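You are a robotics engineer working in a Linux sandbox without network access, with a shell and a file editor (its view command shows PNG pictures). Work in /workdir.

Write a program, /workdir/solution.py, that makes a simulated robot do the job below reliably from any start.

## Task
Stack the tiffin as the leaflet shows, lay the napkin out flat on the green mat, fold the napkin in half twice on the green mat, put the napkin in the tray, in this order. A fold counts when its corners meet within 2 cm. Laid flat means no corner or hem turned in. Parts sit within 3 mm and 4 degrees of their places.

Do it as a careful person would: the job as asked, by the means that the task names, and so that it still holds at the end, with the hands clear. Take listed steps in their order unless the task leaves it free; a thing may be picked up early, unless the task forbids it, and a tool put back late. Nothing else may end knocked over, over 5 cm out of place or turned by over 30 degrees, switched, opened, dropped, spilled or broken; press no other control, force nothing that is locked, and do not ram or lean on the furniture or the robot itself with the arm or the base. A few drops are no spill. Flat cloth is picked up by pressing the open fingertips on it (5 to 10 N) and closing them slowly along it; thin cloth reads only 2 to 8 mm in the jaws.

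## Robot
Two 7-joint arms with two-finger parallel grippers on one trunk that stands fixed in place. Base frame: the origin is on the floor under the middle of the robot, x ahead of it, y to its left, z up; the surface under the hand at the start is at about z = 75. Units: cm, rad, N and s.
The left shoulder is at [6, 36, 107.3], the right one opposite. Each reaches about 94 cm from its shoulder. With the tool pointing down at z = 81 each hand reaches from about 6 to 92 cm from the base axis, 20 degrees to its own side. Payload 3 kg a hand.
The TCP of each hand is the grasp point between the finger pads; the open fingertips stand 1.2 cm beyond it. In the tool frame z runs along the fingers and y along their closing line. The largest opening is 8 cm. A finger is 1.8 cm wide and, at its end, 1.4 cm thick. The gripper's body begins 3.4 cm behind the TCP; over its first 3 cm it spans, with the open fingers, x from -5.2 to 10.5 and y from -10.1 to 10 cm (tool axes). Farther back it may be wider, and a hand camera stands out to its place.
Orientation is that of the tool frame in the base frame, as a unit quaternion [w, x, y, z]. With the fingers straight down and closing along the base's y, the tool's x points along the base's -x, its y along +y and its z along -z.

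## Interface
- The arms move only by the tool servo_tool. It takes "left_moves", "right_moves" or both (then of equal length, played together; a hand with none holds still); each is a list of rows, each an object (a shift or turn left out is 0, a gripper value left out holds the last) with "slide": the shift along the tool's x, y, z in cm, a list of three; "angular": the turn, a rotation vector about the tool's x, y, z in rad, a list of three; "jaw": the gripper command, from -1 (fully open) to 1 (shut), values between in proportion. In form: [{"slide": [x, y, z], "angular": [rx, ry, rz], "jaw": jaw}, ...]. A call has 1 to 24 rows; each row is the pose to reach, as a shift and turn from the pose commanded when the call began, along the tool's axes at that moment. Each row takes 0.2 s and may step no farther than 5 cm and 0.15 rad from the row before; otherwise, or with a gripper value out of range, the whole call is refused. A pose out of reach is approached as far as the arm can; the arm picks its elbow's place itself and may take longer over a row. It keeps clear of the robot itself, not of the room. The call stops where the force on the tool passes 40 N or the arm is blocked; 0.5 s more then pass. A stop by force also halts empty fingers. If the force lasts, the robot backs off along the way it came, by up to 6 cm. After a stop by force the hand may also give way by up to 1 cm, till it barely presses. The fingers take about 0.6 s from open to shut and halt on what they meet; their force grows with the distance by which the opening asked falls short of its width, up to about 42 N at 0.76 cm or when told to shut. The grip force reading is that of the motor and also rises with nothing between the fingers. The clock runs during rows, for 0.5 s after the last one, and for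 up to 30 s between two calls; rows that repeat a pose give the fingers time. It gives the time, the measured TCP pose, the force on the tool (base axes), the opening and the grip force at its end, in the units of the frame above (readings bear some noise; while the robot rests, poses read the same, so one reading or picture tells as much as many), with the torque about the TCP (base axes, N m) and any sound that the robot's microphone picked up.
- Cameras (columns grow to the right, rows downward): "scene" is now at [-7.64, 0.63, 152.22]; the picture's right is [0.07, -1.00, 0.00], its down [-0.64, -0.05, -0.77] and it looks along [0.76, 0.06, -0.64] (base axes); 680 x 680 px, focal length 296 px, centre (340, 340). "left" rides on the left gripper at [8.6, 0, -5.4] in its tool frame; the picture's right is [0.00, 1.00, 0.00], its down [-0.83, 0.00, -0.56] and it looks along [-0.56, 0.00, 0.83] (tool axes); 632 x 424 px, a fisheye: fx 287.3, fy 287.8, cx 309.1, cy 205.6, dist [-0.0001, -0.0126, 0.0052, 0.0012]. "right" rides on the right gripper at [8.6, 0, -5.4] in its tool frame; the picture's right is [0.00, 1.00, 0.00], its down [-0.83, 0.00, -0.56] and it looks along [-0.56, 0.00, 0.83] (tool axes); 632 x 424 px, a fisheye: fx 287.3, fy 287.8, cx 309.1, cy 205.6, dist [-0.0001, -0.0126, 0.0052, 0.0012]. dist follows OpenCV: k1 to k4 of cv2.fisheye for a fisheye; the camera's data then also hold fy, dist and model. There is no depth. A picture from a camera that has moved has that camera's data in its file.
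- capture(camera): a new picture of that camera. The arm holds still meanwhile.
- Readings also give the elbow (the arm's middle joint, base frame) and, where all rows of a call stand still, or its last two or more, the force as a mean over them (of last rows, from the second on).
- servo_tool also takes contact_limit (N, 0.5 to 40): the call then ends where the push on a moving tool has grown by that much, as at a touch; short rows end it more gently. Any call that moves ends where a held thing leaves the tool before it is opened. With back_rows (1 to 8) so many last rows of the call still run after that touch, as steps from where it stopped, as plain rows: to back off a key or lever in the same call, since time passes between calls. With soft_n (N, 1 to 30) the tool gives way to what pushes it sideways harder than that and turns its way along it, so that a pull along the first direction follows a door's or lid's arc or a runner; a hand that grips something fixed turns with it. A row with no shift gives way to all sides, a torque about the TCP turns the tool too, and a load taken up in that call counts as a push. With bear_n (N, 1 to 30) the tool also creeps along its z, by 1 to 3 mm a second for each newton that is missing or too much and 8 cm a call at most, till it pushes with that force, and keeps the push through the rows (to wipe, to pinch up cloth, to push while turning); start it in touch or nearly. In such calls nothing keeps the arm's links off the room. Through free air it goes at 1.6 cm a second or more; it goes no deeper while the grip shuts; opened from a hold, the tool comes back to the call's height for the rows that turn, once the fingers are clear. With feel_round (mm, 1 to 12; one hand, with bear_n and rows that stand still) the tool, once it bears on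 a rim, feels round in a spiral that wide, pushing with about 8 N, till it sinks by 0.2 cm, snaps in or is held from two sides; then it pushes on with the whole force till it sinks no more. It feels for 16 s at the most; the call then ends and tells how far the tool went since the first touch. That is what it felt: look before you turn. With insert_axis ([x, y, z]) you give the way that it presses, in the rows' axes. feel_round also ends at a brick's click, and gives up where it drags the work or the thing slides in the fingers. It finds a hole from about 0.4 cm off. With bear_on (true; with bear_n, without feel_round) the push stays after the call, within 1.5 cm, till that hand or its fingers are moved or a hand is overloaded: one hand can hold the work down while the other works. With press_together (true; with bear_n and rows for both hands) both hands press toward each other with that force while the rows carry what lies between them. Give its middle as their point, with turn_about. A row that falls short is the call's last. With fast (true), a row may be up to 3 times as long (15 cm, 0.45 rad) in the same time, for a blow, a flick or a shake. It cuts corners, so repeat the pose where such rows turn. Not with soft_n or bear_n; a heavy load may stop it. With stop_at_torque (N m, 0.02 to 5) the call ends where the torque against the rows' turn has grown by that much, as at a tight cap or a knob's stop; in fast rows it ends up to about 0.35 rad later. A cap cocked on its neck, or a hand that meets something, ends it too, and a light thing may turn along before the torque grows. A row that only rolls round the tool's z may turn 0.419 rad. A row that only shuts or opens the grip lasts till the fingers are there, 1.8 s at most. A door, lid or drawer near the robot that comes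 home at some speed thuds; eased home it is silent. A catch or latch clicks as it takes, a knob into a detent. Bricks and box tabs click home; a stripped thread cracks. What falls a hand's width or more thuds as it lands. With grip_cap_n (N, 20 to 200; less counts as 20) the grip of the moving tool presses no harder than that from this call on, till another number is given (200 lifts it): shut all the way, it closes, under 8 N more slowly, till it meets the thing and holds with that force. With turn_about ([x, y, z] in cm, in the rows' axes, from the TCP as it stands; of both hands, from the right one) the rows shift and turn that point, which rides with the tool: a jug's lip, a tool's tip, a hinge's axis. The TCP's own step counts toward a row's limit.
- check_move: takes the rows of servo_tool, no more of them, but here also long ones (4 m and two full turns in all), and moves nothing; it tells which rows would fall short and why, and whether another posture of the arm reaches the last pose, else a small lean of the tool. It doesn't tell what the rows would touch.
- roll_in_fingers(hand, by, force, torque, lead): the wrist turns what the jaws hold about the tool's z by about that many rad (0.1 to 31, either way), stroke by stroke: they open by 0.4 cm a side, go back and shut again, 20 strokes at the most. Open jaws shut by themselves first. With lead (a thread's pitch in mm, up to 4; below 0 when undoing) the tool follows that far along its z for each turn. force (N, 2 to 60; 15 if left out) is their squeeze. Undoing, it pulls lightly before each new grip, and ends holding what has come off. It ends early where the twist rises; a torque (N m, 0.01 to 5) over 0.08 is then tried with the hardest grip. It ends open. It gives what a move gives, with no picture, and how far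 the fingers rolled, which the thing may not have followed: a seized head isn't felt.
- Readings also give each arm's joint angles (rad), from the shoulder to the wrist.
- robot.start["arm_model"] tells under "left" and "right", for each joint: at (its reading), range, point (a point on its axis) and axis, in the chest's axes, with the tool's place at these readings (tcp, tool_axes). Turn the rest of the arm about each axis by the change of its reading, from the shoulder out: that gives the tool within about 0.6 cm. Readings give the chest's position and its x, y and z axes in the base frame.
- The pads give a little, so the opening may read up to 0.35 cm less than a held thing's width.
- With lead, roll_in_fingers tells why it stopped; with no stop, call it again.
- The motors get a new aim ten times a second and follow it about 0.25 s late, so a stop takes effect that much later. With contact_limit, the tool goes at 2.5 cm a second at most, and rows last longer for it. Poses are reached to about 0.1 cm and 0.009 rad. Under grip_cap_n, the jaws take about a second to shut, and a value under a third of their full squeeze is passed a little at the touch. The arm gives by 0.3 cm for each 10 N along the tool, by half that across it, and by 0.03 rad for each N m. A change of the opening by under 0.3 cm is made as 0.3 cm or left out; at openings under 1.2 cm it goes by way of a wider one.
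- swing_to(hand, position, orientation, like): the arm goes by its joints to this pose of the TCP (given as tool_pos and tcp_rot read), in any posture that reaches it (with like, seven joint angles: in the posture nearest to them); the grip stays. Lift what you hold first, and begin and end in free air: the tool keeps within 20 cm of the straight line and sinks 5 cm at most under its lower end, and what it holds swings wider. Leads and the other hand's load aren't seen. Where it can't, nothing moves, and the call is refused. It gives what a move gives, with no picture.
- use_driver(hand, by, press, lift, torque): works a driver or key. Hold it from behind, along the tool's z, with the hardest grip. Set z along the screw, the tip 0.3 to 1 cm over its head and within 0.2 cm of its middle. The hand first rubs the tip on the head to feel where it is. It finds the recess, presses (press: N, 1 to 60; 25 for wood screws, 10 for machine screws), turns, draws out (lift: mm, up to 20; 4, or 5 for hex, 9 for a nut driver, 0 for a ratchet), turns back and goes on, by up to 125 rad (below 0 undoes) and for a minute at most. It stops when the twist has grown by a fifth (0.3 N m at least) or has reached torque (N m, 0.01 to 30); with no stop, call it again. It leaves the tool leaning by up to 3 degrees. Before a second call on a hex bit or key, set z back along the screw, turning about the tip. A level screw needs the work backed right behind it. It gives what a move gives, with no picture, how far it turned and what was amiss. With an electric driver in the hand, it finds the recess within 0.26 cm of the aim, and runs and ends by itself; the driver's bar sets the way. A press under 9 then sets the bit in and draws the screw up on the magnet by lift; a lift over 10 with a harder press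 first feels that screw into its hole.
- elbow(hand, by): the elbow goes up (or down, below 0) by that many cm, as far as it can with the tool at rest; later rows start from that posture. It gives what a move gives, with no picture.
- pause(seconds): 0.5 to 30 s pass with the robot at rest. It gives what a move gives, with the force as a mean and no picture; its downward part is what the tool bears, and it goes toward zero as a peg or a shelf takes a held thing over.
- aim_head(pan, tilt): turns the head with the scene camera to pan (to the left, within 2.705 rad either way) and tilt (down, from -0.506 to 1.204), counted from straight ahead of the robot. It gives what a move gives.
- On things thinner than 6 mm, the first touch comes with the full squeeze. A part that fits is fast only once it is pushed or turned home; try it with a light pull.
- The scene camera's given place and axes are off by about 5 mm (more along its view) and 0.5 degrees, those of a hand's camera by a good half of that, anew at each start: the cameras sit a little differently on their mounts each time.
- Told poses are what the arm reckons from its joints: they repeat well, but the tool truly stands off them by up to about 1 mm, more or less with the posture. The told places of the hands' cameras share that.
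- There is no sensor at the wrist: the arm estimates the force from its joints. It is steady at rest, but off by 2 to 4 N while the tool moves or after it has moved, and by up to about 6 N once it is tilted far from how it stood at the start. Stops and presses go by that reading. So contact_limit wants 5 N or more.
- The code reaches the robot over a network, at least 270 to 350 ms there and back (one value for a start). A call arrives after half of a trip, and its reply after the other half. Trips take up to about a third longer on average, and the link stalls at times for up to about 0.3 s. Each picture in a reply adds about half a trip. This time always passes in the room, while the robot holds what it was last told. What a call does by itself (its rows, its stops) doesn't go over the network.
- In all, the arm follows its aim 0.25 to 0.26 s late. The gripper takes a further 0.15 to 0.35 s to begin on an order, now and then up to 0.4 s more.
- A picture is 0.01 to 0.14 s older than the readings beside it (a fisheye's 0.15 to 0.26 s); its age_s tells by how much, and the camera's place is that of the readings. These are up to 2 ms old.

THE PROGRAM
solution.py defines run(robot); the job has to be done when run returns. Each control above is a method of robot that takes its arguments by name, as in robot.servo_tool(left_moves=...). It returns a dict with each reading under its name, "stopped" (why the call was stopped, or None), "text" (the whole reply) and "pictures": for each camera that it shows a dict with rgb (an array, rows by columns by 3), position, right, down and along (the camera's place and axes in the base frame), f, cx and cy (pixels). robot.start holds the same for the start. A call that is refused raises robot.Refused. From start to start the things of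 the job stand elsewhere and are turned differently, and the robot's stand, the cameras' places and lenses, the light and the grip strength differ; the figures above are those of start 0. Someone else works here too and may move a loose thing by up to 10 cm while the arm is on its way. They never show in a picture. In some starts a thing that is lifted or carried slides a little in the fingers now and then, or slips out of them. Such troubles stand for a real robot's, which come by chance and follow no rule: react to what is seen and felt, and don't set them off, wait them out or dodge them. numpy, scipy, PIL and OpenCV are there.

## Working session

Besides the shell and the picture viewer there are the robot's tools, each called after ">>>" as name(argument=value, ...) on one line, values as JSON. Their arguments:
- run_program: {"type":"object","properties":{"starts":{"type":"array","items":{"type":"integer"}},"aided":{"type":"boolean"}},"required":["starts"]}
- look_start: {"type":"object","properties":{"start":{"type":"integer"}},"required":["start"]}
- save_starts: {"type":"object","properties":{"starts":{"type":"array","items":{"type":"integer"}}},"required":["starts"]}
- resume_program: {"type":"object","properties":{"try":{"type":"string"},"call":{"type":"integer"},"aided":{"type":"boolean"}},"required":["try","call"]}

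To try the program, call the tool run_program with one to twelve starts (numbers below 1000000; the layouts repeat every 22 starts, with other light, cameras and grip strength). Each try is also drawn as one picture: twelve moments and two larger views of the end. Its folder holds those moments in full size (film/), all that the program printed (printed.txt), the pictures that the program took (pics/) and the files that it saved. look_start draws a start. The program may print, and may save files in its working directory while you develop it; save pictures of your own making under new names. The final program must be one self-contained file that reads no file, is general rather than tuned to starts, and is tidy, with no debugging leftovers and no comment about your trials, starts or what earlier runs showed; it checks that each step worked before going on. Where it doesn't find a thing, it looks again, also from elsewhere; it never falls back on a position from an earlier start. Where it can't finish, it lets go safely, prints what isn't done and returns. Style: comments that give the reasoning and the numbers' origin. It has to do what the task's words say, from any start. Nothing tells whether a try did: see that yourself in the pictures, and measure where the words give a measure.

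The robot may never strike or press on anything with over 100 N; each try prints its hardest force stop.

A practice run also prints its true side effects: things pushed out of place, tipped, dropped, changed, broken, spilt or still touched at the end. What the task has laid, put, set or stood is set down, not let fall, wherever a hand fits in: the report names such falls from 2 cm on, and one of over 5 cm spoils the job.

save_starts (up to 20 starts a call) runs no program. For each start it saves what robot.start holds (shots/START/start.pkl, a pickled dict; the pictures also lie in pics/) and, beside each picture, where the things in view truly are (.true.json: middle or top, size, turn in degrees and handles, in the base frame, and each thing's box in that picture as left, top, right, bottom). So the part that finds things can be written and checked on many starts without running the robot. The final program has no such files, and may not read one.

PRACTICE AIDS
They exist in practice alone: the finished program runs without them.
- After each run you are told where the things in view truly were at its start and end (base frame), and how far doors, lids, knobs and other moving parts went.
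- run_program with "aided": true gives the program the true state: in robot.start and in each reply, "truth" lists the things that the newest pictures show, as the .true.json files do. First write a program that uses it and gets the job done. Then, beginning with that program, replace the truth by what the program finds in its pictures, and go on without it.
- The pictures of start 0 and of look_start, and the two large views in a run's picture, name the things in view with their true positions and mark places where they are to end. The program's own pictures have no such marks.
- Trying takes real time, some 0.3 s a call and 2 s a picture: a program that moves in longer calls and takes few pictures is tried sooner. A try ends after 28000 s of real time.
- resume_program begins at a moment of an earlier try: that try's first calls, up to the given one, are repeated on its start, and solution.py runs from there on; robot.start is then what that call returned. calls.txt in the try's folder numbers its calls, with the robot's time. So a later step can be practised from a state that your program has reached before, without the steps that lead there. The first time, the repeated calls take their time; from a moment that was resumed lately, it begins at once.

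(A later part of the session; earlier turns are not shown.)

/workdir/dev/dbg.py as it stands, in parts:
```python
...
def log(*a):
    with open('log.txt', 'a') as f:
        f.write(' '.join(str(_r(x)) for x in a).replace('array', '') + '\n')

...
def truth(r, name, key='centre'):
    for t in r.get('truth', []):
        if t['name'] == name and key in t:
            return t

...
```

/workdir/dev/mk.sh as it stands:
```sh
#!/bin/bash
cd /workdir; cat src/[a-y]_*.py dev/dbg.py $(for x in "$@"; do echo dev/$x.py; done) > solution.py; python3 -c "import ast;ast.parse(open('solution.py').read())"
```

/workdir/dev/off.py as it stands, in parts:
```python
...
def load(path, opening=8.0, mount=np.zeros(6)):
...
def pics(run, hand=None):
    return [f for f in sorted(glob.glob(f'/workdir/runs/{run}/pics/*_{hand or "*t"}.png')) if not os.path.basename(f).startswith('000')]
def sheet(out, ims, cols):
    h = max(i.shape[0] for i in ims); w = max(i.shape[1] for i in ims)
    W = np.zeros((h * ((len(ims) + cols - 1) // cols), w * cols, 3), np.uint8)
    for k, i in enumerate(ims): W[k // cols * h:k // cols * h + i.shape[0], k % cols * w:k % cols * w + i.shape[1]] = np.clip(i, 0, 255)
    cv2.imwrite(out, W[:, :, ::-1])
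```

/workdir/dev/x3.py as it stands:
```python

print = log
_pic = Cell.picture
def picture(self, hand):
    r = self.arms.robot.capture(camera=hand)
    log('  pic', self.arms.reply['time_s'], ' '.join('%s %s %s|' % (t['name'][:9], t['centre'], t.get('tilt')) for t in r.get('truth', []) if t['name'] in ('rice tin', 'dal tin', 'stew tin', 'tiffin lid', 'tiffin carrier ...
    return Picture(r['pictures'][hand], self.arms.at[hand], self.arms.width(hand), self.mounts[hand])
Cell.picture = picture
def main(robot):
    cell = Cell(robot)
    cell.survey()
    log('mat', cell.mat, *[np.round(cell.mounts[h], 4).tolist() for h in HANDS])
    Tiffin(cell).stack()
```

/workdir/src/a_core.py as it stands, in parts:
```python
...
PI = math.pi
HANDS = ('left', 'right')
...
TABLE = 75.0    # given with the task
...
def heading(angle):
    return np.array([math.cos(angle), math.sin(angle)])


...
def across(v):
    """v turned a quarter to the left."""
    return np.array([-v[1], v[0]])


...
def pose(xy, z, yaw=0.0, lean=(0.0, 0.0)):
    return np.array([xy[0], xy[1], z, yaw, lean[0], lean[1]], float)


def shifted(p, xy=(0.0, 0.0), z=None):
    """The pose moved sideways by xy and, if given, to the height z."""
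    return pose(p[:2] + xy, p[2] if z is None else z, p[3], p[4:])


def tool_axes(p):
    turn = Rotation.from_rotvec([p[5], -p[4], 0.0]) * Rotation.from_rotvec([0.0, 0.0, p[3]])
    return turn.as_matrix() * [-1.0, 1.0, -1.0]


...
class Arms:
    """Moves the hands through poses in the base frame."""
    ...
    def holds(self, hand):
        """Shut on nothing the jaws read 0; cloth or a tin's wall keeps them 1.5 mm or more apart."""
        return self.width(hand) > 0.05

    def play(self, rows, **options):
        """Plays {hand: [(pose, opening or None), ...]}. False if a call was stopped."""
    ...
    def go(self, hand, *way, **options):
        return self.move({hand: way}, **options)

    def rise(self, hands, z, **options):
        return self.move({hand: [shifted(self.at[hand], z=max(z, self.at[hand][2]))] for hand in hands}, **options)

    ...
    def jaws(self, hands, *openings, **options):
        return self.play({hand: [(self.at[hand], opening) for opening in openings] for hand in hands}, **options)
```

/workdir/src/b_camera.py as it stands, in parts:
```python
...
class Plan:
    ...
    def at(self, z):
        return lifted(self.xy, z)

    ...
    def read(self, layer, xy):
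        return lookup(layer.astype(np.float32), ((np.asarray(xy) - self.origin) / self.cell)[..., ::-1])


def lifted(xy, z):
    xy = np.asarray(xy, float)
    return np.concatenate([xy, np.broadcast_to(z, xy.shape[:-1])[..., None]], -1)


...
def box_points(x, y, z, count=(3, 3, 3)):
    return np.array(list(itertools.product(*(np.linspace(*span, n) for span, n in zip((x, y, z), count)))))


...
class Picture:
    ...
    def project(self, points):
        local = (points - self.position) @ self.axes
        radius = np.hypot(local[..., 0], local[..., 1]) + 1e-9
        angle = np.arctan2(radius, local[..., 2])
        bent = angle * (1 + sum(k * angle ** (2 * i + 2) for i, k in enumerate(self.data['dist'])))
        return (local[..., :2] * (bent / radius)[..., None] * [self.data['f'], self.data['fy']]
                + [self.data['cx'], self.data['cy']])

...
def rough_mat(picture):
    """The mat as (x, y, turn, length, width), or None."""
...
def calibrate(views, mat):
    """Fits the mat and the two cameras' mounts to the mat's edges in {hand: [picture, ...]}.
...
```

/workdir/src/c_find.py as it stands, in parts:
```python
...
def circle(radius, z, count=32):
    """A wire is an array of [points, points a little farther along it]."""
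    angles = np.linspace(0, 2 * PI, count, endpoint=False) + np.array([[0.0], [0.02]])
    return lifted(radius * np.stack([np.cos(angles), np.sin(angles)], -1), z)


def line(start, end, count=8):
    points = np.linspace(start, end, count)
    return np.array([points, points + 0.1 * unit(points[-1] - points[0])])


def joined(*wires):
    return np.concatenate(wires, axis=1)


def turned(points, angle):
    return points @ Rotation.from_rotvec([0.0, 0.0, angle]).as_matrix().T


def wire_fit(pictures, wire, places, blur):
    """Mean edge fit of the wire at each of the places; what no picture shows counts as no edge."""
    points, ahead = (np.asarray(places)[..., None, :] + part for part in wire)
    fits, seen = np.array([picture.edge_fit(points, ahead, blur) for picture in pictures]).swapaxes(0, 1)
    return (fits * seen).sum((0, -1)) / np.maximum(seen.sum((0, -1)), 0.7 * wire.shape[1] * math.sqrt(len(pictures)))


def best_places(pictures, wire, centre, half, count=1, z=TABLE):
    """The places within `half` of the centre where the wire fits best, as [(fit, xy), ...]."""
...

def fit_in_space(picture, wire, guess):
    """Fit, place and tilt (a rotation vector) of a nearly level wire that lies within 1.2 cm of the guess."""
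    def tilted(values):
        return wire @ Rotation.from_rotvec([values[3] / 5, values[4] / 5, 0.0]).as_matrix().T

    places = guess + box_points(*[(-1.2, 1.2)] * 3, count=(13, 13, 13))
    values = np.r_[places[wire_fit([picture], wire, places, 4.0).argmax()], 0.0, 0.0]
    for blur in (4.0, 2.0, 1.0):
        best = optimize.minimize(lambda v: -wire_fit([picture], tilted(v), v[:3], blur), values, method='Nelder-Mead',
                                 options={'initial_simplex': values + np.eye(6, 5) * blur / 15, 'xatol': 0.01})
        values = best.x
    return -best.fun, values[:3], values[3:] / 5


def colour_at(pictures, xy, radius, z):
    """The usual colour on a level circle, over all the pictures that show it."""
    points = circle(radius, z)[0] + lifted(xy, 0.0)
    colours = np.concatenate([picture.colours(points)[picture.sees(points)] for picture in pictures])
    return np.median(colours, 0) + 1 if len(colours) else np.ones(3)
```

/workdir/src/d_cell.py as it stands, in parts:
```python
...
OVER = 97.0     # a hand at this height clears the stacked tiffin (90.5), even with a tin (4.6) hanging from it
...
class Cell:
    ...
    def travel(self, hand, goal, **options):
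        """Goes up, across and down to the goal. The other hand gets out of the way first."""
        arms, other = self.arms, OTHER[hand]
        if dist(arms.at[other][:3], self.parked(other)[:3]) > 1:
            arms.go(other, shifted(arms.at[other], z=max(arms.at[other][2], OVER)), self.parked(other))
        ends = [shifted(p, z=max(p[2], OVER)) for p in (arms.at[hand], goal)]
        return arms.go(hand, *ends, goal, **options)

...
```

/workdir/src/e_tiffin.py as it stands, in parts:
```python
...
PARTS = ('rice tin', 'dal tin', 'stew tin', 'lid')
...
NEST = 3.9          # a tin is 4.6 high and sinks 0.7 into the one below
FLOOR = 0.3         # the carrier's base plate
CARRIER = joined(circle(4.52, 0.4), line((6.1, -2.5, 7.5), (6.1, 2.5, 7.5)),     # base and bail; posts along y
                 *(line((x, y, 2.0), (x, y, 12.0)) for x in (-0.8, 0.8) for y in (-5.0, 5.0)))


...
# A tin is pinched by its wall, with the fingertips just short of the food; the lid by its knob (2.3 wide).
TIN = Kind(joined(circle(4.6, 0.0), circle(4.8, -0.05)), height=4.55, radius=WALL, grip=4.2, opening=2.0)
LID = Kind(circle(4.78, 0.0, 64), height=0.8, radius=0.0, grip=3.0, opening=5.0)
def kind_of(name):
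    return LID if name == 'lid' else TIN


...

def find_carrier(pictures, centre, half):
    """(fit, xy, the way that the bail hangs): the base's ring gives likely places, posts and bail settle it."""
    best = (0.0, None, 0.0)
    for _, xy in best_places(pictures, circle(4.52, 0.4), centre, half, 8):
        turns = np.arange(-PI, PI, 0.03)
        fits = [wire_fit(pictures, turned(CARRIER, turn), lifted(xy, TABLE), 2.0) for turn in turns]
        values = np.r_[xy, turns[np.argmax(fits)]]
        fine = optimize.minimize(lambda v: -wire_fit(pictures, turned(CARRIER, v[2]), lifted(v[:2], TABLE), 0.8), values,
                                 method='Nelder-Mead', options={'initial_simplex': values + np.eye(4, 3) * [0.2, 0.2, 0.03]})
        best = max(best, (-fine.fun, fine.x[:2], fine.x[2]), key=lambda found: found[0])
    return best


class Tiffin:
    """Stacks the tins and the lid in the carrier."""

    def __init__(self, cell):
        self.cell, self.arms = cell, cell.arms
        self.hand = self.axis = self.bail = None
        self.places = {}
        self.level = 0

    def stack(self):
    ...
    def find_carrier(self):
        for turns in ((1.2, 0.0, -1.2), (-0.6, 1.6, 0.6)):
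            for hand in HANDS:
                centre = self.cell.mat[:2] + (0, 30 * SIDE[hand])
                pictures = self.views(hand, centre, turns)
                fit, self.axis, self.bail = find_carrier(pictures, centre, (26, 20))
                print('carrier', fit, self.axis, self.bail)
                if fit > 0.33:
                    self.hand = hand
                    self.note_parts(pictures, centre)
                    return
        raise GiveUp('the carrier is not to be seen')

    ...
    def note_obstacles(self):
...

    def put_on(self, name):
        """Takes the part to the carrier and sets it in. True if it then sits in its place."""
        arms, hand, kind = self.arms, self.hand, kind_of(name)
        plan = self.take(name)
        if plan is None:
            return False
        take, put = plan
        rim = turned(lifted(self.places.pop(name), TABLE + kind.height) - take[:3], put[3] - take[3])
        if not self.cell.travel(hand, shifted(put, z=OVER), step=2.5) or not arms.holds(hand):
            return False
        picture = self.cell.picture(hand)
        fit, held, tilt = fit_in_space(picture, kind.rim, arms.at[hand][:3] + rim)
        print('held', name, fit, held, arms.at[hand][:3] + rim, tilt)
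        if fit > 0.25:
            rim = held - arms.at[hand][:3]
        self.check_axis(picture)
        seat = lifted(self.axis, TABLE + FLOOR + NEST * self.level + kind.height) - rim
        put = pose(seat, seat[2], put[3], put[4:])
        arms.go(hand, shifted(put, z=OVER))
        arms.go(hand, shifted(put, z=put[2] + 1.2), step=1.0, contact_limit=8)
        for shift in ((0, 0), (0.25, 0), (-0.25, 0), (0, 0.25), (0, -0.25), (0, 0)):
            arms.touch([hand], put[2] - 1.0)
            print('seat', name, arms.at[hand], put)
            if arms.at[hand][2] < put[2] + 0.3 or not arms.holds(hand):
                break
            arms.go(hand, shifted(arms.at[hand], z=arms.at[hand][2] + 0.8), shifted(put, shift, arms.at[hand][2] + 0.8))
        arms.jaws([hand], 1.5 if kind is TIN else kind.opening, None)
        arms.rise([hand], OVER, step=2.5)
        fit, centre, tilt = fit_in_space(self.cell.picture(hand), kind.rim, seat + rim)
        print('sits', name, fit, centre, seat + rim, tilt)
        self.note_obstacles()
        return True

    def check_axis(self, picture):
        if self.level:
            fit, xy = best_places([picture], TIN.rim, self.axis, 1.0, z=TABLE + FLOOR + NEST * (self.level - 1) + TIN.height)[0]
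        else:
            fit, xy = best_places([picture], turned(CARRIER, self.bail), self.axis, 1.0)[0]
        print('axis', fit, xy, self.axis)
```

View /workdir/v/a.png

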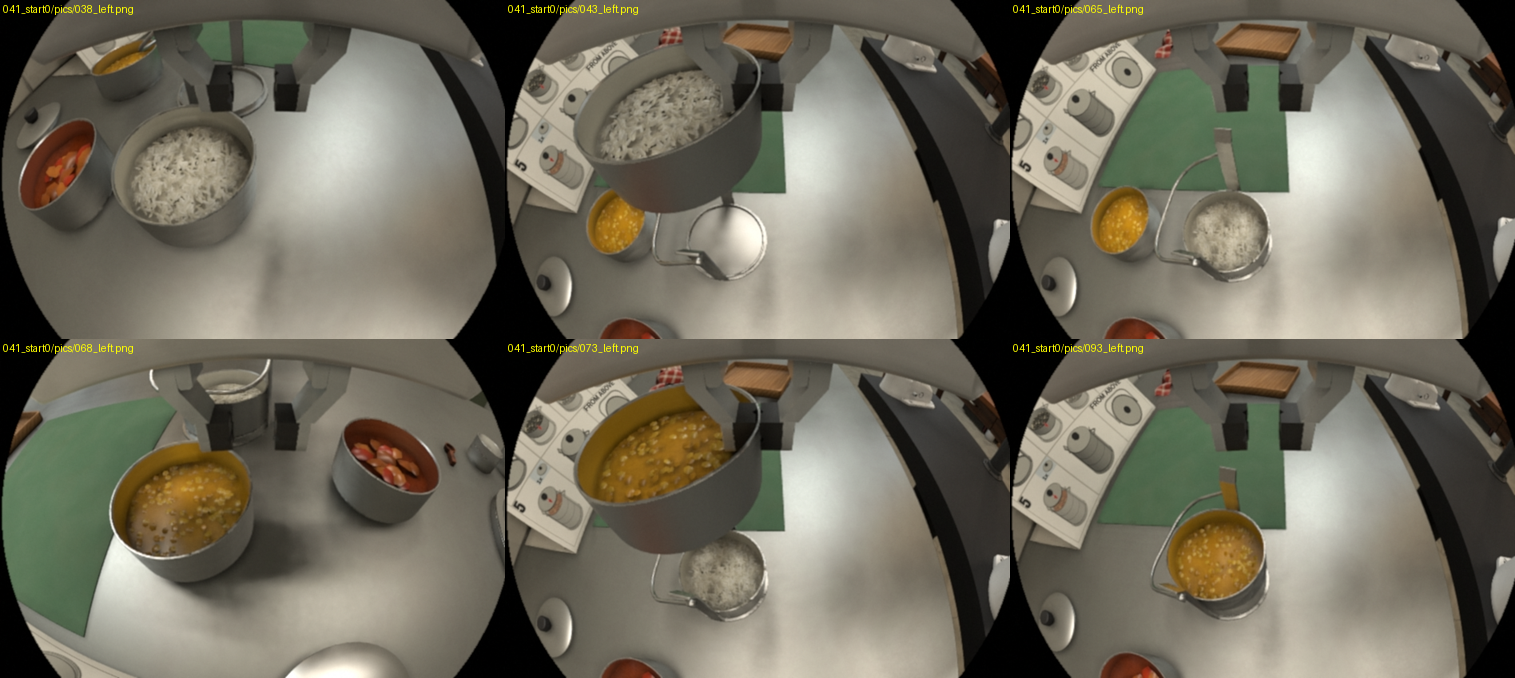

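```bash
cd /workdir; sed -n '28,35p' runs/041_start0/calls.txt | cut -c1-100; cat > dev/x4.py <<'E'

def main(robot):
    a = Arms(robot); h = 'left'
    def T():
        r = robot.capture(camera=h); t = truth(r, 'rice tin'); c = truth(r, 'tiffin carrier')
        yaw = math.radians(c['yaw'] + 90)
        ax = np.array(c['centre'][:2]) - 0.67 * heading(yaw)
        log('   tin', t['centre'], t['tilt'], 'carrier', ax, c['yaw'], c['tilt'])
        return np.array(t['centre'][:2]), ax
    for off in ((0, 0.3), (0, -0.5), (0.4, 0.1)):
        t, ax = T()
        p = shifted(a.at[h], ax + off - t)
        log('OFFSET', off, a.reply['left_wrist_force'])
        a.go(h, shifted(p, z=94))
        for z in (92, 91, 90, 89, 88, 86, 83, 81, 80.2, 79.3):
            a.go(h, shifted(p, z=z), step=0.5, contact_limit=15)
            log(z, a.at[h][:3] - [*p[:2], z], a.reply['left_wrist_force'], (a.reply['stopped'] or '')[:20])
            if z in (88, 79.3): T()
        a.go(h, shifted(p, z=96), step=1.5)
E
dev/mk.sh x4
```

```text
28 70.7 s servo_tool
29 71.1 s capture
30 74.3 s servo_tool
31 76.0 s servo_tool
32 79.7 s servo_tool
33 80.0 s capture
34 81.4 s servo_tool
35 85.4 s servo_tool
```

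>>> resume_program(try="041_start0", call=33, aided=true)

```text
start 0: the program ran to its end; ended at 142 s after 45 calls; force stops 0; side effects: tf rice is still touched; picture: runs/042_start0/film.png
truly, at the start (base frame, cm): rice tin middle [54.9, 39.4, 77.3], turned -90.0 degrees; dal tin middle [72.2, 27.0, 77.3], turned -91.0 degrees; stew tin middle [66.4, 43.2, 77.3], turned -89.0 degrees; tiffin lid middle [85.0, 38.6, 76.7], turned -87.0 degrees; napkin middle [84.3, -33.9, 76.7], its own corners [[83.0, -24.0, 75.3], [88.5, -30.8, 75.1], [91.6, -40.3, 75.1], [76.8, -33.1, 75.1]], 26% lying open; green mat top [66.5, 2.5, 75.2], turned 90.0 degrees; tray top [56.5, -30.0, 75.5], turned -106.0 degrees; tiffin carrier middle [58.7, 27.0, 82.0], turned -90.0 degrees; tray middle [56.5, -30.0, 76.4], turned -106.0 degrees; spice scoop middle [59.0, 58.0, 75.5], turned -20.0 degrees; salt cup middle [58.0, 66.5, 77.0], turned -90.0 degrees
truly, at the end (base frame, cm): rice tin middle [58.5, 27.3, 94.0], turned -108.0 degrees; dal tin middle [72.2, 27.0, 77.3], turned -91.0 degrees; stew tin middle [66.4, 43.2, 77.3], turned -89.0 degrees; tiffin lid middle [85.0, 38.6, 76.7], turned -87.0 degrees; napkin middle [84.3, -33.9, 76.7], its own corners [[83.0, -24.0, 75.3], [88.5, -30.8, 75.1], [91.6, -40.3, 75.1], [76.8, -33.1, 75.1]], 26% lying open; green mat top [66.5, 2.5, 75.2], turned 90.0 degrees; tray top [56.5, -30.0, 75.5], turned -106.0 degrees; tiffin carrier middle [58.7, 27.3, 82.0], turned -97.0 degrees; spice scoop middle [59.0, 58.0, 75.5], turned -20.0 degrees; tray middle [56.5, -30.0, 76.4], turned -106.0 degrees; salt cup middle [58.0, 66.5, 77.0], turned -90.0 degrees
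```

```bash
cd /workdir; R=$(ls -d runs/* | tail -1); echo $R; cut -c1-150 $R/log.txt
```

```text
runs/042_start0
   tin (58.3 27.1 95.1) 1 carrier [58.03 27.  ] -90.0 0
OFFSET (0 0.3) (1.6 1.4 -1.2)
92 [ 0.03 -0.01  0.06] (-0.2 -0.4 -2.6) 
91 [ 0.   -0.03  0.19] (0.5 -1.3 3.0) 
90 [ 0.07 -0.06  0.14] (1.1 -0.5 7.4) 
89 [ 0.09 -0.1   0.98] (-0.1 -1.2 4.0) stopped in row 3 (le
88 [ 0.1  -0.15  1.88] (-0.4 -1.7 2.6) stopped in row 3 (le
   tin (58.1 27.4 88.2) 14 carrier [58.13 27.41] -91.0 1
86 [ 0.17 -0.11  3.76] (0.8 1.3 2.3) stopped in row 3 (le
83 [ 0.2  -0.11  6.78] (-1.3 -1.1 1.9) stopped in row 3 (le
81 [ 0.22 -0.1   8.78] (0.7 -0.1 2.0) stopped in row 3 (le
80.2 [ 0.15 -0.07  9.59] (0.5 0.3 3.5) stopped in row 3 (le
79.3 [ 0.2  -0.07 10.48] (0.5 0.6 2.8) stopped in row 3 (le
   tin (58.2 27.6 88.1) 16 carrier [58.13 27.62] -92.0 0
   tin (57.9 27.7 94.0) 16 carrier [58.03 27.62] -92.0 0
OFFSET (0 -0.5) (0.7 -1.2 -4.1)
92 [-0.03 -0.02 -0.05] (0.9 -0.7 -2.0) 
91 [-0.   -0.02  0.09] (0.5 1.5 -1.5) 
90 [0.01 0.05 0.  ] (0.8 0.6 -1.5) 
89 [ 0.14 -0.02  0.83] (-0.3 0.5 2.8) stopped in row 3 (le
88 [ 0.13 -0.03  1.83] (0.3 -0.6 2.0) stopped in row 3 (le
   tin (58.2 27.1 88.1) 16 carrier [58.23 27.15] -94.0 0
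86 [ 0.12 -0.04  3.79] (-0.7 0.6 1.6) stopped in row 3 (le
83 [ 0.11 -0.03  6.8 ] (-0.6 0.3 0.2) stopped in row 3 (le
81 [ 0.19 -0.05  8.81] (0.3 0.8 2.1) stopped in row 3 (le
80.2 [ 0.16 -0.07  9.57] (-1.5 1.5 3.5) stopped in row 3 (le
79.3 [ 0.1  -0.05 10.46] (-0.9 -0.4 3.2) stopped in row 3 (le
   tin (58.2 27.1 88.0) 17 carrier [58.03 27.17] -96.0 0
   tin (58.1 27.2 94.0) 17 carrier [58.03 27.18] -97.0 0
OFFSET (0.4 0.1) (0.1 -0.5 -4.4)
92 [ 0.09  0.05 -0.01] (-0.1 0.4 -4.0) 
91 [-0.02 -0.08 -0.04] (0.9 -0.2 -3.5) 
90 [-0.01  0.04 -0.01] (1.0 0.4 -3.7) 
89 [0.11 0.02 0.81] (0.5 0.6 -1.0) stopped in row 2 (le
88 [ 0.11 -0.04  1.72] (0.4 -1.1 -1.3) stopped in row 3 (le
   tin (58.7 27.3 88.0) 17 carrier [58.13 27.38] -97.0 0
86 [ 0.16 -0.06  3.7 ] (0.0 -0.3 0.3) stopped in row 3 (le
83 [ 0.15 -0.02  6.71] (-0.1 0.0 1.4) stopped in row 3 (le
81 [ 0.2  -0.02  8.71] (-0.7 -0.4 1.4) stopped in row 3 (le
80.2 [ 0.21 -0.02  9.53] (0.2 -0.7 0.7) stopped in row 3 (le
79.3 [ 0.17 -0.04 10.43] (1.2 1.5 -1.6) stopped in row 3 (le
   tin (58.7 27.3 88.0) 17 carrier [58.03 27.38] -97.0 0
```

```bash
cd /workdir; rm -f v/a.png; cat > dev/t3.py <<'E'
exec(open('/workdir/dev/off.py').read())
import pickle
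C = pickle.load(open('/workdir/dev/cal039.pkl', 'rb'))
ims = []
for f in ('003_start0/pics/021', '003_start0/pics/024'):
    p = load(f'/workdir/runs/{f}_left.png', 8, C[0][1]['left'])
    for sd in (-1,1):
        Z, U = np.meshgrid(np.arange(90, 83, -1 / 60), np.arange(-2, 2, 1 / 60), indexing='ij')
        P = np.stack([58 + 0 * U, 27 + sd*5+U, Z], -1)
        im = np.ascontiguousarray(cv2.remap(p.rgb,p.project(P).astype(np.float32),None,cv2.INTER_CUBIC)); im=(im-im.min())/(np.percentile(im,99)-im.min())*255
        for k in range(0, 7): im[k * 60, :10] = 255, 0, 0; im[:10, min(k * 60, im.shape[1] - 1)] = 255, 0, 0
        ims.append(im); print(p.position)
for f in ('041_start0/pics/065','041_start0/pics/093'):
    im=cv2.imread(f'/workdir/runs/{f}_left.png')[::-1,::-1,::-1][150:360,210:330]
    ims.append(cv2.resize(im,None,fx=2,fy=2,interpolation=cv2.INTER_CUBIC))
sheet('/workdir/v/a.png', ims, 6)
E
python3 dev/t3.py
```

```text
[34.16 26.83 90.82]
[34.16 26.83 90.82]
[33.79 26.89 81.8 ]
[33.79 26.89 81.8 ]
```

View /workdir/v/a.png

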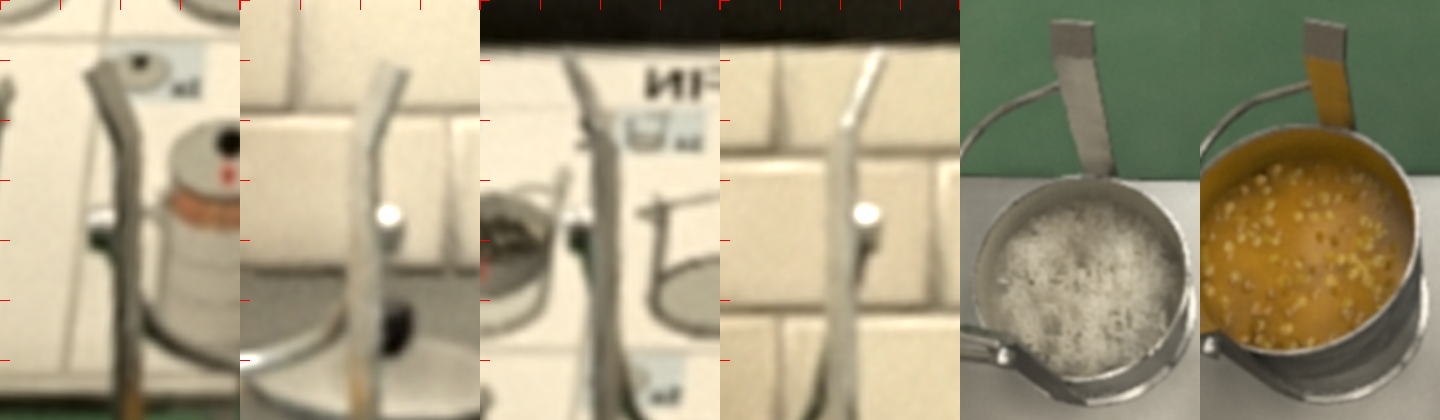

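```bash
cd /workdir; cat > dev/x4.py <<'E'

def main(robot):
    a = Arms(robot); h = 'left'
    def T():
        r = robot.capture(camera=h); t = truth(r, 'rice tin'); c = truth(r, 'tiffin carrier')
        yaw = math.radians(c['yaw'] + 90)
        ax = np.array(c['centre'][:2]) - 0.67 * heading(yaw)
        log('   tin', t['centre'], t['tilt'], 'carrier', ax, c['yaw'], c['tilt'])
        return np.array(t['centre'][:2]), ax
    for off, amp in (((0, 0), 0), ((0, 0.3), 0.35), ((0, -0.4), 0.35), ((0, 0.15), 0), ((0, 0.3), 0)):
        t, ax = T()
        p = shifted(a.at[h], ax + off - t); p[3:] = -PI / 2, 0, 0
        log('OFFSET', off, amp, a.reply['left_wrist_force'])
        a.go(h, shifted(p, z=93.5)); T()
        for z0, z1 in ((93.5, 91.5), (91.5, 90.5), (90.5, 89.5), (89.5, 87.5)):
            zs = np.arange(z0, z1 - 0.01, -0.125)
            ok = a.play({h: [(shifted(p, (0, amp * math.sin(k * PI / 2)), z), None) for k, z in enumerate(zs)]}, contact_limit=7)
            log(z1, a.at[h][:3] - [*p[:2], z1], a.reply['left_wrist_force'], (a.reply['stopped'] or '')[:20])
            if not ok: break
        T()
        a.go(h, shifted(p, z=95), step=1.5)
E
dev/mk.sh x4
```

```text
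(no output)
```

>>> resume_program(try="041_start0", call=33, aided=true)

```text
start 0: the program ran to its end; ended at 173 s after 44 calls; force stops 0; side effects: tf rice is still touched; picture: runs/043_start0/film.png
truly, at the start (base frame, cm): rice tin middle [54.9, 39.4, 77.3], turned -90.0 degrees; dal tin middle [72.2, 27.0, 77.3], turned -91.0 degrees; stew tin middle [66.4, 43.2, 77.3], turned -89.0 degrees; tiffin lid middle [85.0, 38.6, 76.7], turned -87.0 degrees; napkin middle [84.3, -33.9, 76.7], its own corners [[83.0, -24.0, 75.3], [88.5, -30.8, 75.1], [91.6, -40.3, 75.1], [76.8, -33.1, 75.1]], 26% lying open; green mat top [66.5, 2.5, 75.2], turned 90.0 degrees; tray top [56.5, -30.0, 75.5], turned -106.0 degrees; tiffin carrier middle [58.7, 27.0, 82.0], turned -90.0 degrees; tray middle [56.5, -30.0, 76.4], turned -106.0 degrees; spice scoop middle [59.0, 58.0, 75.5], turned -20.0 degrees; salt cup middle [58.0, 66.5, 77.0], turned -90.0 degrees
truly, at the end (base frame, cm): rice tin middle [57.4, 27.6, 93.0], turned -108.0 degrees; dal tin middle [72.2, 27.0, 77.3], turned -91.0 degrees; stew tin middle [66.4, 43.2, 77.3], turned -89.0 degrees; tiffin lid middle [85.0, 38.6, 76.7], turned -87.0 degrees; napkin middle [84.3, -33.9, 76.7], its own corners [[83.0, -24.0, 75.3], [88.5, -30.8, 75.1], [91.6, -40.3, 75.1], [76.8, -33.1, 75.1]], 26% lying open; green mat top [66.5, 2.5, 75.2], turned 90.0 degrees; tray top [56.5, -30.0, 75.5], turned -106.0 degrees; tiffin carrier middle [58.2, 27.5, 82.0], turned -97.0 degrees; spice scoop middle [59.0, 58.0, 75.5], turned -20.0 degrees; salt cup middle [58.0, 66.5, 77.0], turned -90.0 degrees; tray middle [56.5, -30.0, 76.4], turned -106.0 degrees
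```

```bash
cd /workdir; R=$(ls -d runs/* | tail -1); echo $R; cut -c1-150 $R/log.txt
```

```text
runs/043_start0
   tin (58.3 27.1 95.1) 1 carrier [58.03 27.  ] -90.0 0
OFFSET (0 0) 0 (1.6 1.4 -1.2)
   tin (58.0 27.0 91.6) 1 carrier [58.03 27.  ] -90.0 0
91.5 [-0.03  0.    0.03] (1.2 0.3 0.4) 
90.5 [-0.02  0.05 -0.01] (2.0 -1.0 -1.4) 
89.5 [-0.02 -0.05 -0.01] (2.5 -0.1 -1.4) 
87.5 [ 0.04 -0.01  0.02] (1.6 0.7 -0.2) 
   tin (58.0 26.8 85.6) 0 carrier [57.93 26.9 ] -90.0 0
   tin (58.0 26.9 93.1) 1 carrier [57.93 26.9 ] -90.0 0
OFFSET (0 0.3) 0.35 (2.9 -1.3 -3.7)
   tin (57.9 27.1 91.5) 0 carrier [57.93 26.9 ] -90.0 0
91.5 [-0.02 -0.06  0.04] (0.1 0.6 -3.1) 
90.5 [ 0.01  0.03 -0.01] (0.8 -1.3 -2.1) 
89.5 [0.01 0.03 0.06] (-0.8 -1.0 -4.3) 
87.5 [-0.04 -0.01 -0.04] (1.2 -0.6 -2.8) 
   tin (57.9 27.1 85.6) 0 carrier [57.53 27.18] -97.0 0
   tin (58.0 27.1 93.1) 1 carrier [57.53 27.18] -97.0 0
OFFSET (0 -0.4) 0.35 (0.3 0.2 -5.7)
   tin (57.5 26.8 91.6) 0 carrier [57.53 27.18] -97.0 0
91.5 [ 0.02  0.01 -0.05] (0.4 0.1 -3.8) 
90.5 [-0.06 -0.02  0.04] (1.3 0.7 -4.2) 
89.5 [0.01 0.03 0.03] (0.6 -1.0 -3.1) 
87.5 [-0.03 -0.01 -0.05] (0.7 -0.6 -1.7) 
   tin (57.5 26.8 85.6) 0 carrier [57.44 26.69] -98.0 0
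   tin (57.6 26.7 93.1) 0 carrier [57.44 26.69] -98.0 0
OFFSET (0 0.15) 0 (0.4 0.4 -4.1)
   tin (57.4 26.8 91.5) 1 carrier [57.44 26.69] -98.0 0
91.5 [-0.06  0.06 -0.04] (0.6 -0.2 -3.0) 
90.5 [ 0.01 -0.04  0.06] (2.2 -0.1 -2.5) 
89.5 [-0.06  0.04  0.01] (1.4 -0.7 -2.1) 
87.5 [ 0.01 -0.   -0.06] (1.8 0.3 -1.6) 
   tin (57.4 26.9 85.6) 0 carrier [57.44 26.79] -98.0 0
   tin (57.5 26.8 93.1) 0 carrier [57.44 26.79] -98.0 0
OFFSET (0 0.3) 0 (0.8 -1.4 -3.9)
   tin (57.4 27.2 91.6) 0 carrier [57.44 26.79] -98.0 0
91.5 [-0.09 -0.06 -0.05] (0.4 -0.8 -0.9) 
90.5 [0.08 0.03 0.29] (-0.5 -1.6 3.6) 
89.5 [-0.01 -0.07  0.43] (0.9 0.5 0.8) stopped in row 9 (le
   tin (57.5 27.4 88.2) 14 carrier [57.44 27.2 ] -99.0 2
```

```bash
cd /workdir; rm -f v/a.png; cat > dev/t8.py <<'E'
exec(open('/workdir/dev/off.py').read())
import pickle
C = pickle.load(open('/workdir/dev/cal039.pkl', 'rb'))
print(np.array([[C[s][1][h][:3] for h in HANDS] for s in C]).reshape(-1,6).T)
def cal(run):
    L=[load(f) for f in pics(run,'left')[:5]]; R=[load(f) for f in pics(run,'right')[:4]]
    return calibrate({'left':L[1:],'right':R},rough_mat(L[0]))
ims=[]
for run,f,c,w in (('041_start0','043',[58.3,27.1,97.4],0.2),('041_start0','073',[58.1,27.1,97.3],0.2),('041_start0','068',[72.2,27,79.6],2)):
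    mat,m,q=cal(run); 
    p=load(f'/workdir/runs/{run}/pics/{f}_left',w,m['left'])
    im=cv2.resize(p.rgb,None,fx=2,fy=2,interpolation=cv2.INTER_CUBIC)*1.4
    for r,z,col in ((4.8,0,(255,0,0)),(4.8,-3.9,(0,0,255)),(4.5,-4.6,(0,255,255))):
        for u in p.project(circle(r,z,48)[0]+c): cv2.circle(im,(int(u[0]*2+1),int(u[1]*2+1)),1,col,-1)
    ims.append(im[::-1,::-1][60:640,140:700])
print(mat,m,q)
sheet('/workdir/v/a.png', ims, 3)
E
python3 dev/t8.py
```

```text
[[-0.15  0.17 -0.27  0.3   0.08 -0.09  0.06 -0.   -0.36  0.14 -0.06  0.15]
 [ 0.13  0.01  0.2   0.13  0.19  0.19  0.09  0.12 -0.2  -0.11  0.15 -0.01]
 [-0.19  0.45  0.37  0.06  0.73  0.09  0.05 -0.19 -0.32 -0.48 -0.67 -0.28]
 [ 0.26 -0.16  0.12  0.03  0.27  0.26  0.17 -0.19 -0.21 -0.12 -0.2   0.13]
 [ 0.23  0.23  0.13  0.37 -0.09  0.01  0.34  0.18  0.5   0.33  0.05  0.11]
 [-0.23  0.57 -0.44 -0.31 -0.08 -0.13 -0.1   0.02  0.43  0.12 -0.5   0.03]]
[66.63  2.64  0.   32.38 34.86] {'left': array([-0.2 ,  0.11, -0.29,  0.  ,  0.  ,  0.  ]), 'right': array([ 0.17,  0.21, -0.35, -0.  , -0.  , -0.  ])} 0.9968102073365231
```

View /workdir/v/a.png

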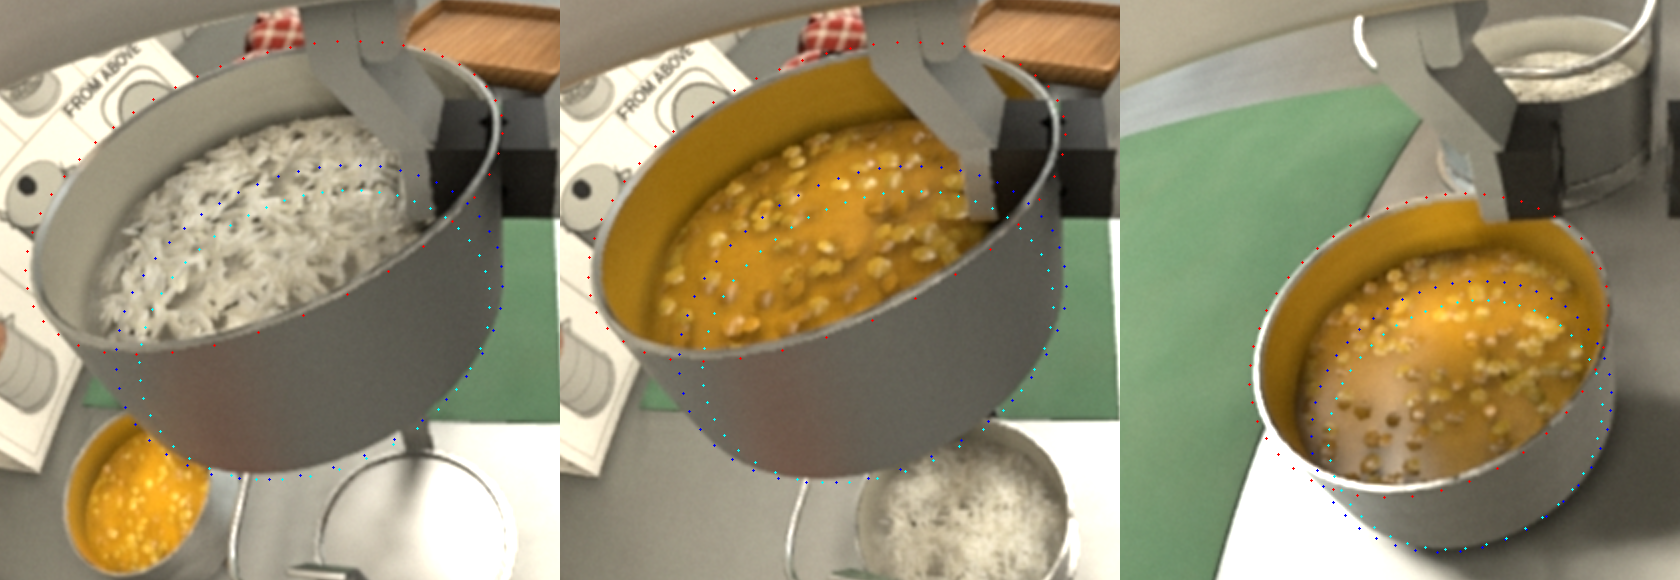

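```bash
cd /workdir; cat >> dev/off.py <<'E'
import re
def cal(run):
    L=[load(f) for f in pics(run,'left')[:5]]; R=[load(f) for f in pics(run,'right')[:4]]
    return calibrate({'left':L[1:],'right':R},rough_mat(L[0]))
def truths(run):
    """picture path -> {name: (centre, tilt)} from the log"""
    lines=[l for l in open(f'/workdir/runs/{run}/log.txt') if l.startswith('  pic')]
    return {f:{m[0].strip():(np.array(eval(m[1])),float(m[2])) for m in re.findall(r'([a-z ]+) (\[[^\]]*\]) (\d+)\|',l[6:])} for f,l in zip(pics(run),lines)}
E
cat > dev/t8.py <<'E'
exec(open('/workdir/dev/off.py').read())
D=[]
for run in ('041_start0','041_start19'):
    mat,m,q=cal(run); T=truths(run); fs=pics(run)[12:]
    for k,name in enumerate(('rice tin','dal tin','stew tin')):
        for j,w in enumerate((2,0.2,1.5)):
            f=fs[3*k+j]; c,t=T[f][name]
            if t<=1: D.append((load(f,w,m['left']),c+[0,0,2.28],name[:3]+str(j)))
for wire in (joined(circle(4.58,0),circle(4.7,0)),joined(circle(4.55,0),circle(4.65,0)),circle(4.65,0,64),joined(circle(4.62,0),circle(4.74,0))):
    E=[]
    for p,c,n in D:
        f,x,t=fit_in_space(p,wire,c+[0.3,-0.2,0.3]); d=(x-c)@tool_axes(p.hand_pose); f2,xy=best_places([p],wire,c[:2],0.6,z=c[2])[0]
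        E.append(np.r_[f,d,t,f2,lifted(xy-c[:2],0.)@tool_axes(p.hand_pose)[:,:2]])
    E=np.array(E); print(np.median(E,0),'\n',E.std(0))
for e,d in zip(E,D): print(d[2],e)
E
python3 dev/t8.py
```

```text
[ 0.4  -0.16  0.02  0.12  0.01 -0.01  0.36 -0.05  0.  ] 
 [0.09 0.19 0.34 0.35 0.05 0.1  0.09 0.05 0.1 ]
[ 0.41 -0.03 -0.02  0.02  0.01 -0.01  0.36  0.    0.  ] 
 [0.1  0.19 0.28 0.33 0.05 0.1  0.1  0.04 0.11]
[ 0.45 -0.18  0.05  0.26 -0.   -0.    0.37 -0.    0.  ] 
 [0.11 0.13 0.21 0.32 0.13 0.02 0.09 0.1  0.1 ]
[ 0.4  -0.24  0.06  0.21  0.01 -0.01  0.37 -0.09  0.  ] 
 [0.09 0.2  0.34 0.4  0.05 0.08 0.08 0.07 0.08]
ric0 [ 0.44 -0.03  0.05  0.04  0.01  0.03  0.4  -0.08  0.08]
ric1 [ 0.31 -0.06  0.06  0.08  0.01 -0.01  0.31  0.    0.  ]
ric2 [ 0.38 -0.51 -0.14  1.55 -0.17 -0.28  0.37  0.1   0.05]
dal0 [ 0.52 -0.13 -0.06  0.16 -0.01 -0.02  0.48 -0.09 -0.11]
dal1 [ 0.37 -0.27  0.35  0.37  0.    0.01  0.35  0.    0.  ]
ste0 [ 0.56 -0.17  0.1   0.21  0.01  0.01  0.46 -0.05 -0.  ]
ste1 [ 0.4  -0.51  0.62  0.51 -0.01 -0.    0.31 -0.1  -0.1 ]
ric0 [ 0.46 -0.14 -0.06  0.2   0.    0.01  0.39 -0.09 -0.11]
ric1 [ 0.28 -0.68  0.94  0.91  0.01 -0.09  0.24 -0.1   0.05]
dal0 [ 0.54 -0.17 -0.03  0.19  0.01 -0.02  0.47 -0.15  0.04]
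dal1 [ 0.39 -0.49 -0.36  0.52  0.01 -0.01  0.3  -0.1   0.2 ]
ste0 [ 0.53 -0.24  0.07  0.17  0.01  0.01  0.47 -0.15  0.04]
ste1 [ 0.35 -0.42  0.48  0.51  0.01 -0.01  0.28 -0.15 -0.05]
```

```bash
cd /workdir; python3 - <<'E'
s=open('src/c_find.py').read()
i=s.index('def fit_in_space'); j=s.index('def colour_at')
s=s[:i]+'''def fit_turning(pictures, wire, xy, turns):
    """(fit, xy, turn) of a wire that stands near xy, turned by about one of the turns."""
    fits = [wire_fit(pictures, turned(wire, turn), lifted(xy, TABLE), 2.0) for turn in turns]
    values = np.r_[xy, turns[np.argmax(fits)]]
    best = optimize.minimize(lambda v: -wire_fit(pictures, turned(wire, v[2]), lifted(v[:2], TABLE), 0.8), values,
                             method='Nelder-Mead', options={'initial_simplex': values + np.eye(4, 3) * [0.2, 0.2, 0.03]})
    return -best.fun, best.x[:2], best.x[2]


def fit_in_hand(picture, wire):
    """(fit, slide, swing) of a held wire, given from the TCP: it can only move in the plane of the pads."""
    x, y, z = tool_axes(picture.hand_pose).T
    slides = box_points((-0.9, 0.9), (0, 0), (-0.8, 1.6), count=(19, 1, 25)) @ np.array([x, y, z])
    swings = np.linspace(-0.4, 0.4, 33)
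    fits = np.array([wire_fit([picture], wire @ Rotation.from_rotvec(y * swing).as_matrix().T,
                              picture.hand_pose[:3] + slides, 1.5) for swing in swings])
    swing, slide = np.unravel_index(fits.argmax(), fits.shape)
    return fits.max(), slides[slide], y * swings[swing]


'''+s[j:]
open('src/c_find.py','w').write(s)
s=open('src/e_tiffin.py').read()
s=s.replace("joined(circle(4.6, 0.0), circle(4.8, -0.05)), height=4.55","joined(circle(4.55, 0.0), circle(4.67, 0.0)), height=4.58")
s=s.replace('''CARRIER = joined(circle(4.52, 0.4), line((6.1, -2.5, 7.5), (6.1, 2.5, 7.5)),     # base and bail; posts along y
                 *(line((x, y, 2.0), (x, y, 12.0)) for x in (-0.8, 0.8) for y in (-5.0, 5.0)))
''','''BASE = circle(4.52, 0.4)
FRAME = joined(line((6.1, -2.5, 7.5), (6.1, 2.5, 7.5)),     # the bail hangs towards x, the posts stand along y
               *(line((x, y, 2.0), (x, y, 12.0)) for x in (-0.8, 0.8) for y in (-5.0, 5.0)))
''')
i=s.index('def find_carrier(pictures'); j=s.index('class Tiffin')
s=s[:i]+'''def find_stack(pictures, level, centre, half):
    """(fit, xy, the way that the bail hangs) of the carrier with `level` parts in it.

    The topmost ring gives likely places; posts and bail decide between them.
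    """
    top = kind_of(PARTS[level - 1])
    ring = top.rim + [0, 0, FLOOR + NEST * (level - 1) + top.height] if level else BASE
    return max((fit_turning(pictures, joined(ring, FRAME), xy, np.arange(-PI, PI, 0.03))
                for _, xy in best_places(pictures, ring, centre, half, 6)), key=lambda found: found[0])


'''+s[j:]
s=s.replace("find_carrier(pictures, centre, (26, 20))","find_stack(pictures, 0, centre, (26, 20))")
i=s.index('    def put_on')
s=s[:i]+'''    def put_on(self, name):
        """Takes the part to the carrier and sets it in. True if it then sits in its place."""
        arms, hand, kind = self.arms, self.hand, kind_of(name)
        plan = self.take(name)
        if plan is None:
            return False
        take, put = plan
        rim = turned(lifted(self.places.pop(name), TABLE + kind.height) - take[:3], put[3] - take[3])
        if not self.cell.travel(hand, shifted(put, z=OVER), step=2.5) or not arms.holds(hand):
            return False
        picture = self.cell.picture(hand)
        print('held', name, fit_in_hand(picture, kind.rim + rim), arms.at[hand][:3] + rim)
        print('axis', find_stack([picture], self.level, self.axis, 1.5), self.axis, self.bail)
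        seat = lifted(self.axis, TABLE + FLOOR + NEST * self.level + kind.height) - rim
        put = pose(seat, seat[2], put[3], put[4:])
        self.lower(put, kind)
        print('seat', name, arms.at[hand] - put, arms.reply['left_wrist_force'])
        arms.jaws([hand], 1.5 if kind is TIN else kind.opening, None)
        arms.rise([hand], OVER, step=2.5)
        found = find_stack([self.cell.picture(hand)], self.level + 1, self.axis, 1.5)
        print('sits', name, found)
        _, self.axis, self.bail = found
        self.note_obstacles()
        return True

    def lower(self, put, kind):
        """Lowers the held part till it bears.

        The posts leave a tin 1 mm a side, and one that comes 3 mm off their middle wedges in their flared
        ends (12.5 to 14 high). A wiggle lets it slide in; a smaller one does the same at the seat.
        """
        arms, hand = self.arms, self.hand
        entry = TABLE + 14.5 + kind.grip
        arms.go(hand, shifted(put, z=OVER), shifted(put, z=entry))
        along, sideways = heading(self.bail), across(heading(self.bail))
        rows, z = [], entry
        while z > put[2] - 0.8:
            foot, phase = z - kind.grip - TABLE, len(rows) * PI / 2
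            flare = np.interp(foot, (10.8, 12.0, 13.6, 14.4), (0.0, 0.33, 0.33, 0.0))
            nest = np.interp(z - put[2], (0.0, 0.4, 1.0, 1.3), (0.0, 0.15, 0.15, 0.0))
            rows.append((shifted(put, sideways * flare * math.sin(phase) + along * nest * math.cos(phase), z), None))
            z -= 0.15 if flare or z < put[2] + 1.8 else 0.5
        return not arms.play({hand: rows}, contact_limit=6)
'''
open('src/e_tiffin.py','w').write(s)
s=open('dev/x3.py').read()
s=s.replace("*[np.round(cell.mounts[h], 4).tolist() for h in HANDS]","cell.mounts['left'][:3]")
open('dev/x3.py','w').write(s)
E
dev/mk.sh x3; cat > dev/t8.py <<'E'
exec(open('/workdir/dev/off.py').read())
import time
for run in ('041_start0','041_start19'):
    mat,m,q=cal(run); T=truths(run); fs=pics(run)[12:]
    for k,name in enumerate(('rice tin','dal tin','stew tin','tiffin li')):
        f=fs[3*k+1]; c,t=T[f][name]; K=TIN if k<3 else LID
        p=load(f,0.2 if k<3 else 2.3,m['left']); t0=time.time()
        print(name,t,*fit_in_hand(p,K.rim+c+[0,0,2.28 if k<3 else -0.95]-p.hand_pose[:3]),'|',*find_stack([p],k,T[f]['tiffin ca'][0][:2]-[0.67,0],1.5),T[f]['tiffin ca'][0][:2]-[0.67,0],'%.1f'%(time.time()-t0))
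E
python3 dev/t8.py
```

```text
rice tin 1.0 0.2688739471141983 [-0.   0.1 -0. ] [ 0.  0. -0.] | 0.34220023218941253 [58.08 27.09] 0.013394624986711946 [58.03 27.  ] 0.2
dal tin 0.0 0.339348221585796 [ 0.  -0.  -0.1] [0. 0. 0.] | 0.22513126538379907 [57.85 27.42] -0.1295867781842261 [57.83 27.2 ] 0.2
stew tin 1.0 0.3419380809167982 [-0.   0.  -0.1] [ 0.02  0.   -0.  ] | 0.25316241006610024 [57.75 27.55] 1.9547258091630624 [57.63 27.4 ] 0.2
tiffin li 0.0 0.31612033494668407 [0.2  0.   0.04] [-0.  0.  0.] | 0.19141229361807907 [56.53 27.65] 0.10103563737115731 [57.63 27.4 ] 0.2
rice tin 0.0 0.22123595440005683 [-0. -0. -0.] [ 0. -0. -0.] | 0.3062187242842702 [58.04 46.98] 0.01681911809945231 [58.03 47.  ] 0.2
dal tin 0.0 0.3553184487903034 [ 0.   0.1 -0.2] [-0.02  0.    0.  ] | 0.15306879706938567 [58.56 49.68] 1.0995226409942833 [57.03 47.7 ] 0.2
stew tin 0.0 0.2988368384418208 [-0.  -0.  -0.1] [ 0.02 -0.   -0.  ] | 0.15510158411751115 [57.55 47.24] 2.100843892542419 [57.23 48.2 ] 0.2
tiffin li 2.0 0.39127926647118866 [ 0.1 -0.   0.2] [0. 0. 0.] | 0.19439416423713682 [51.87 43.36] 2.8573960828046383 [50.03 44.8 ] 0.2
```

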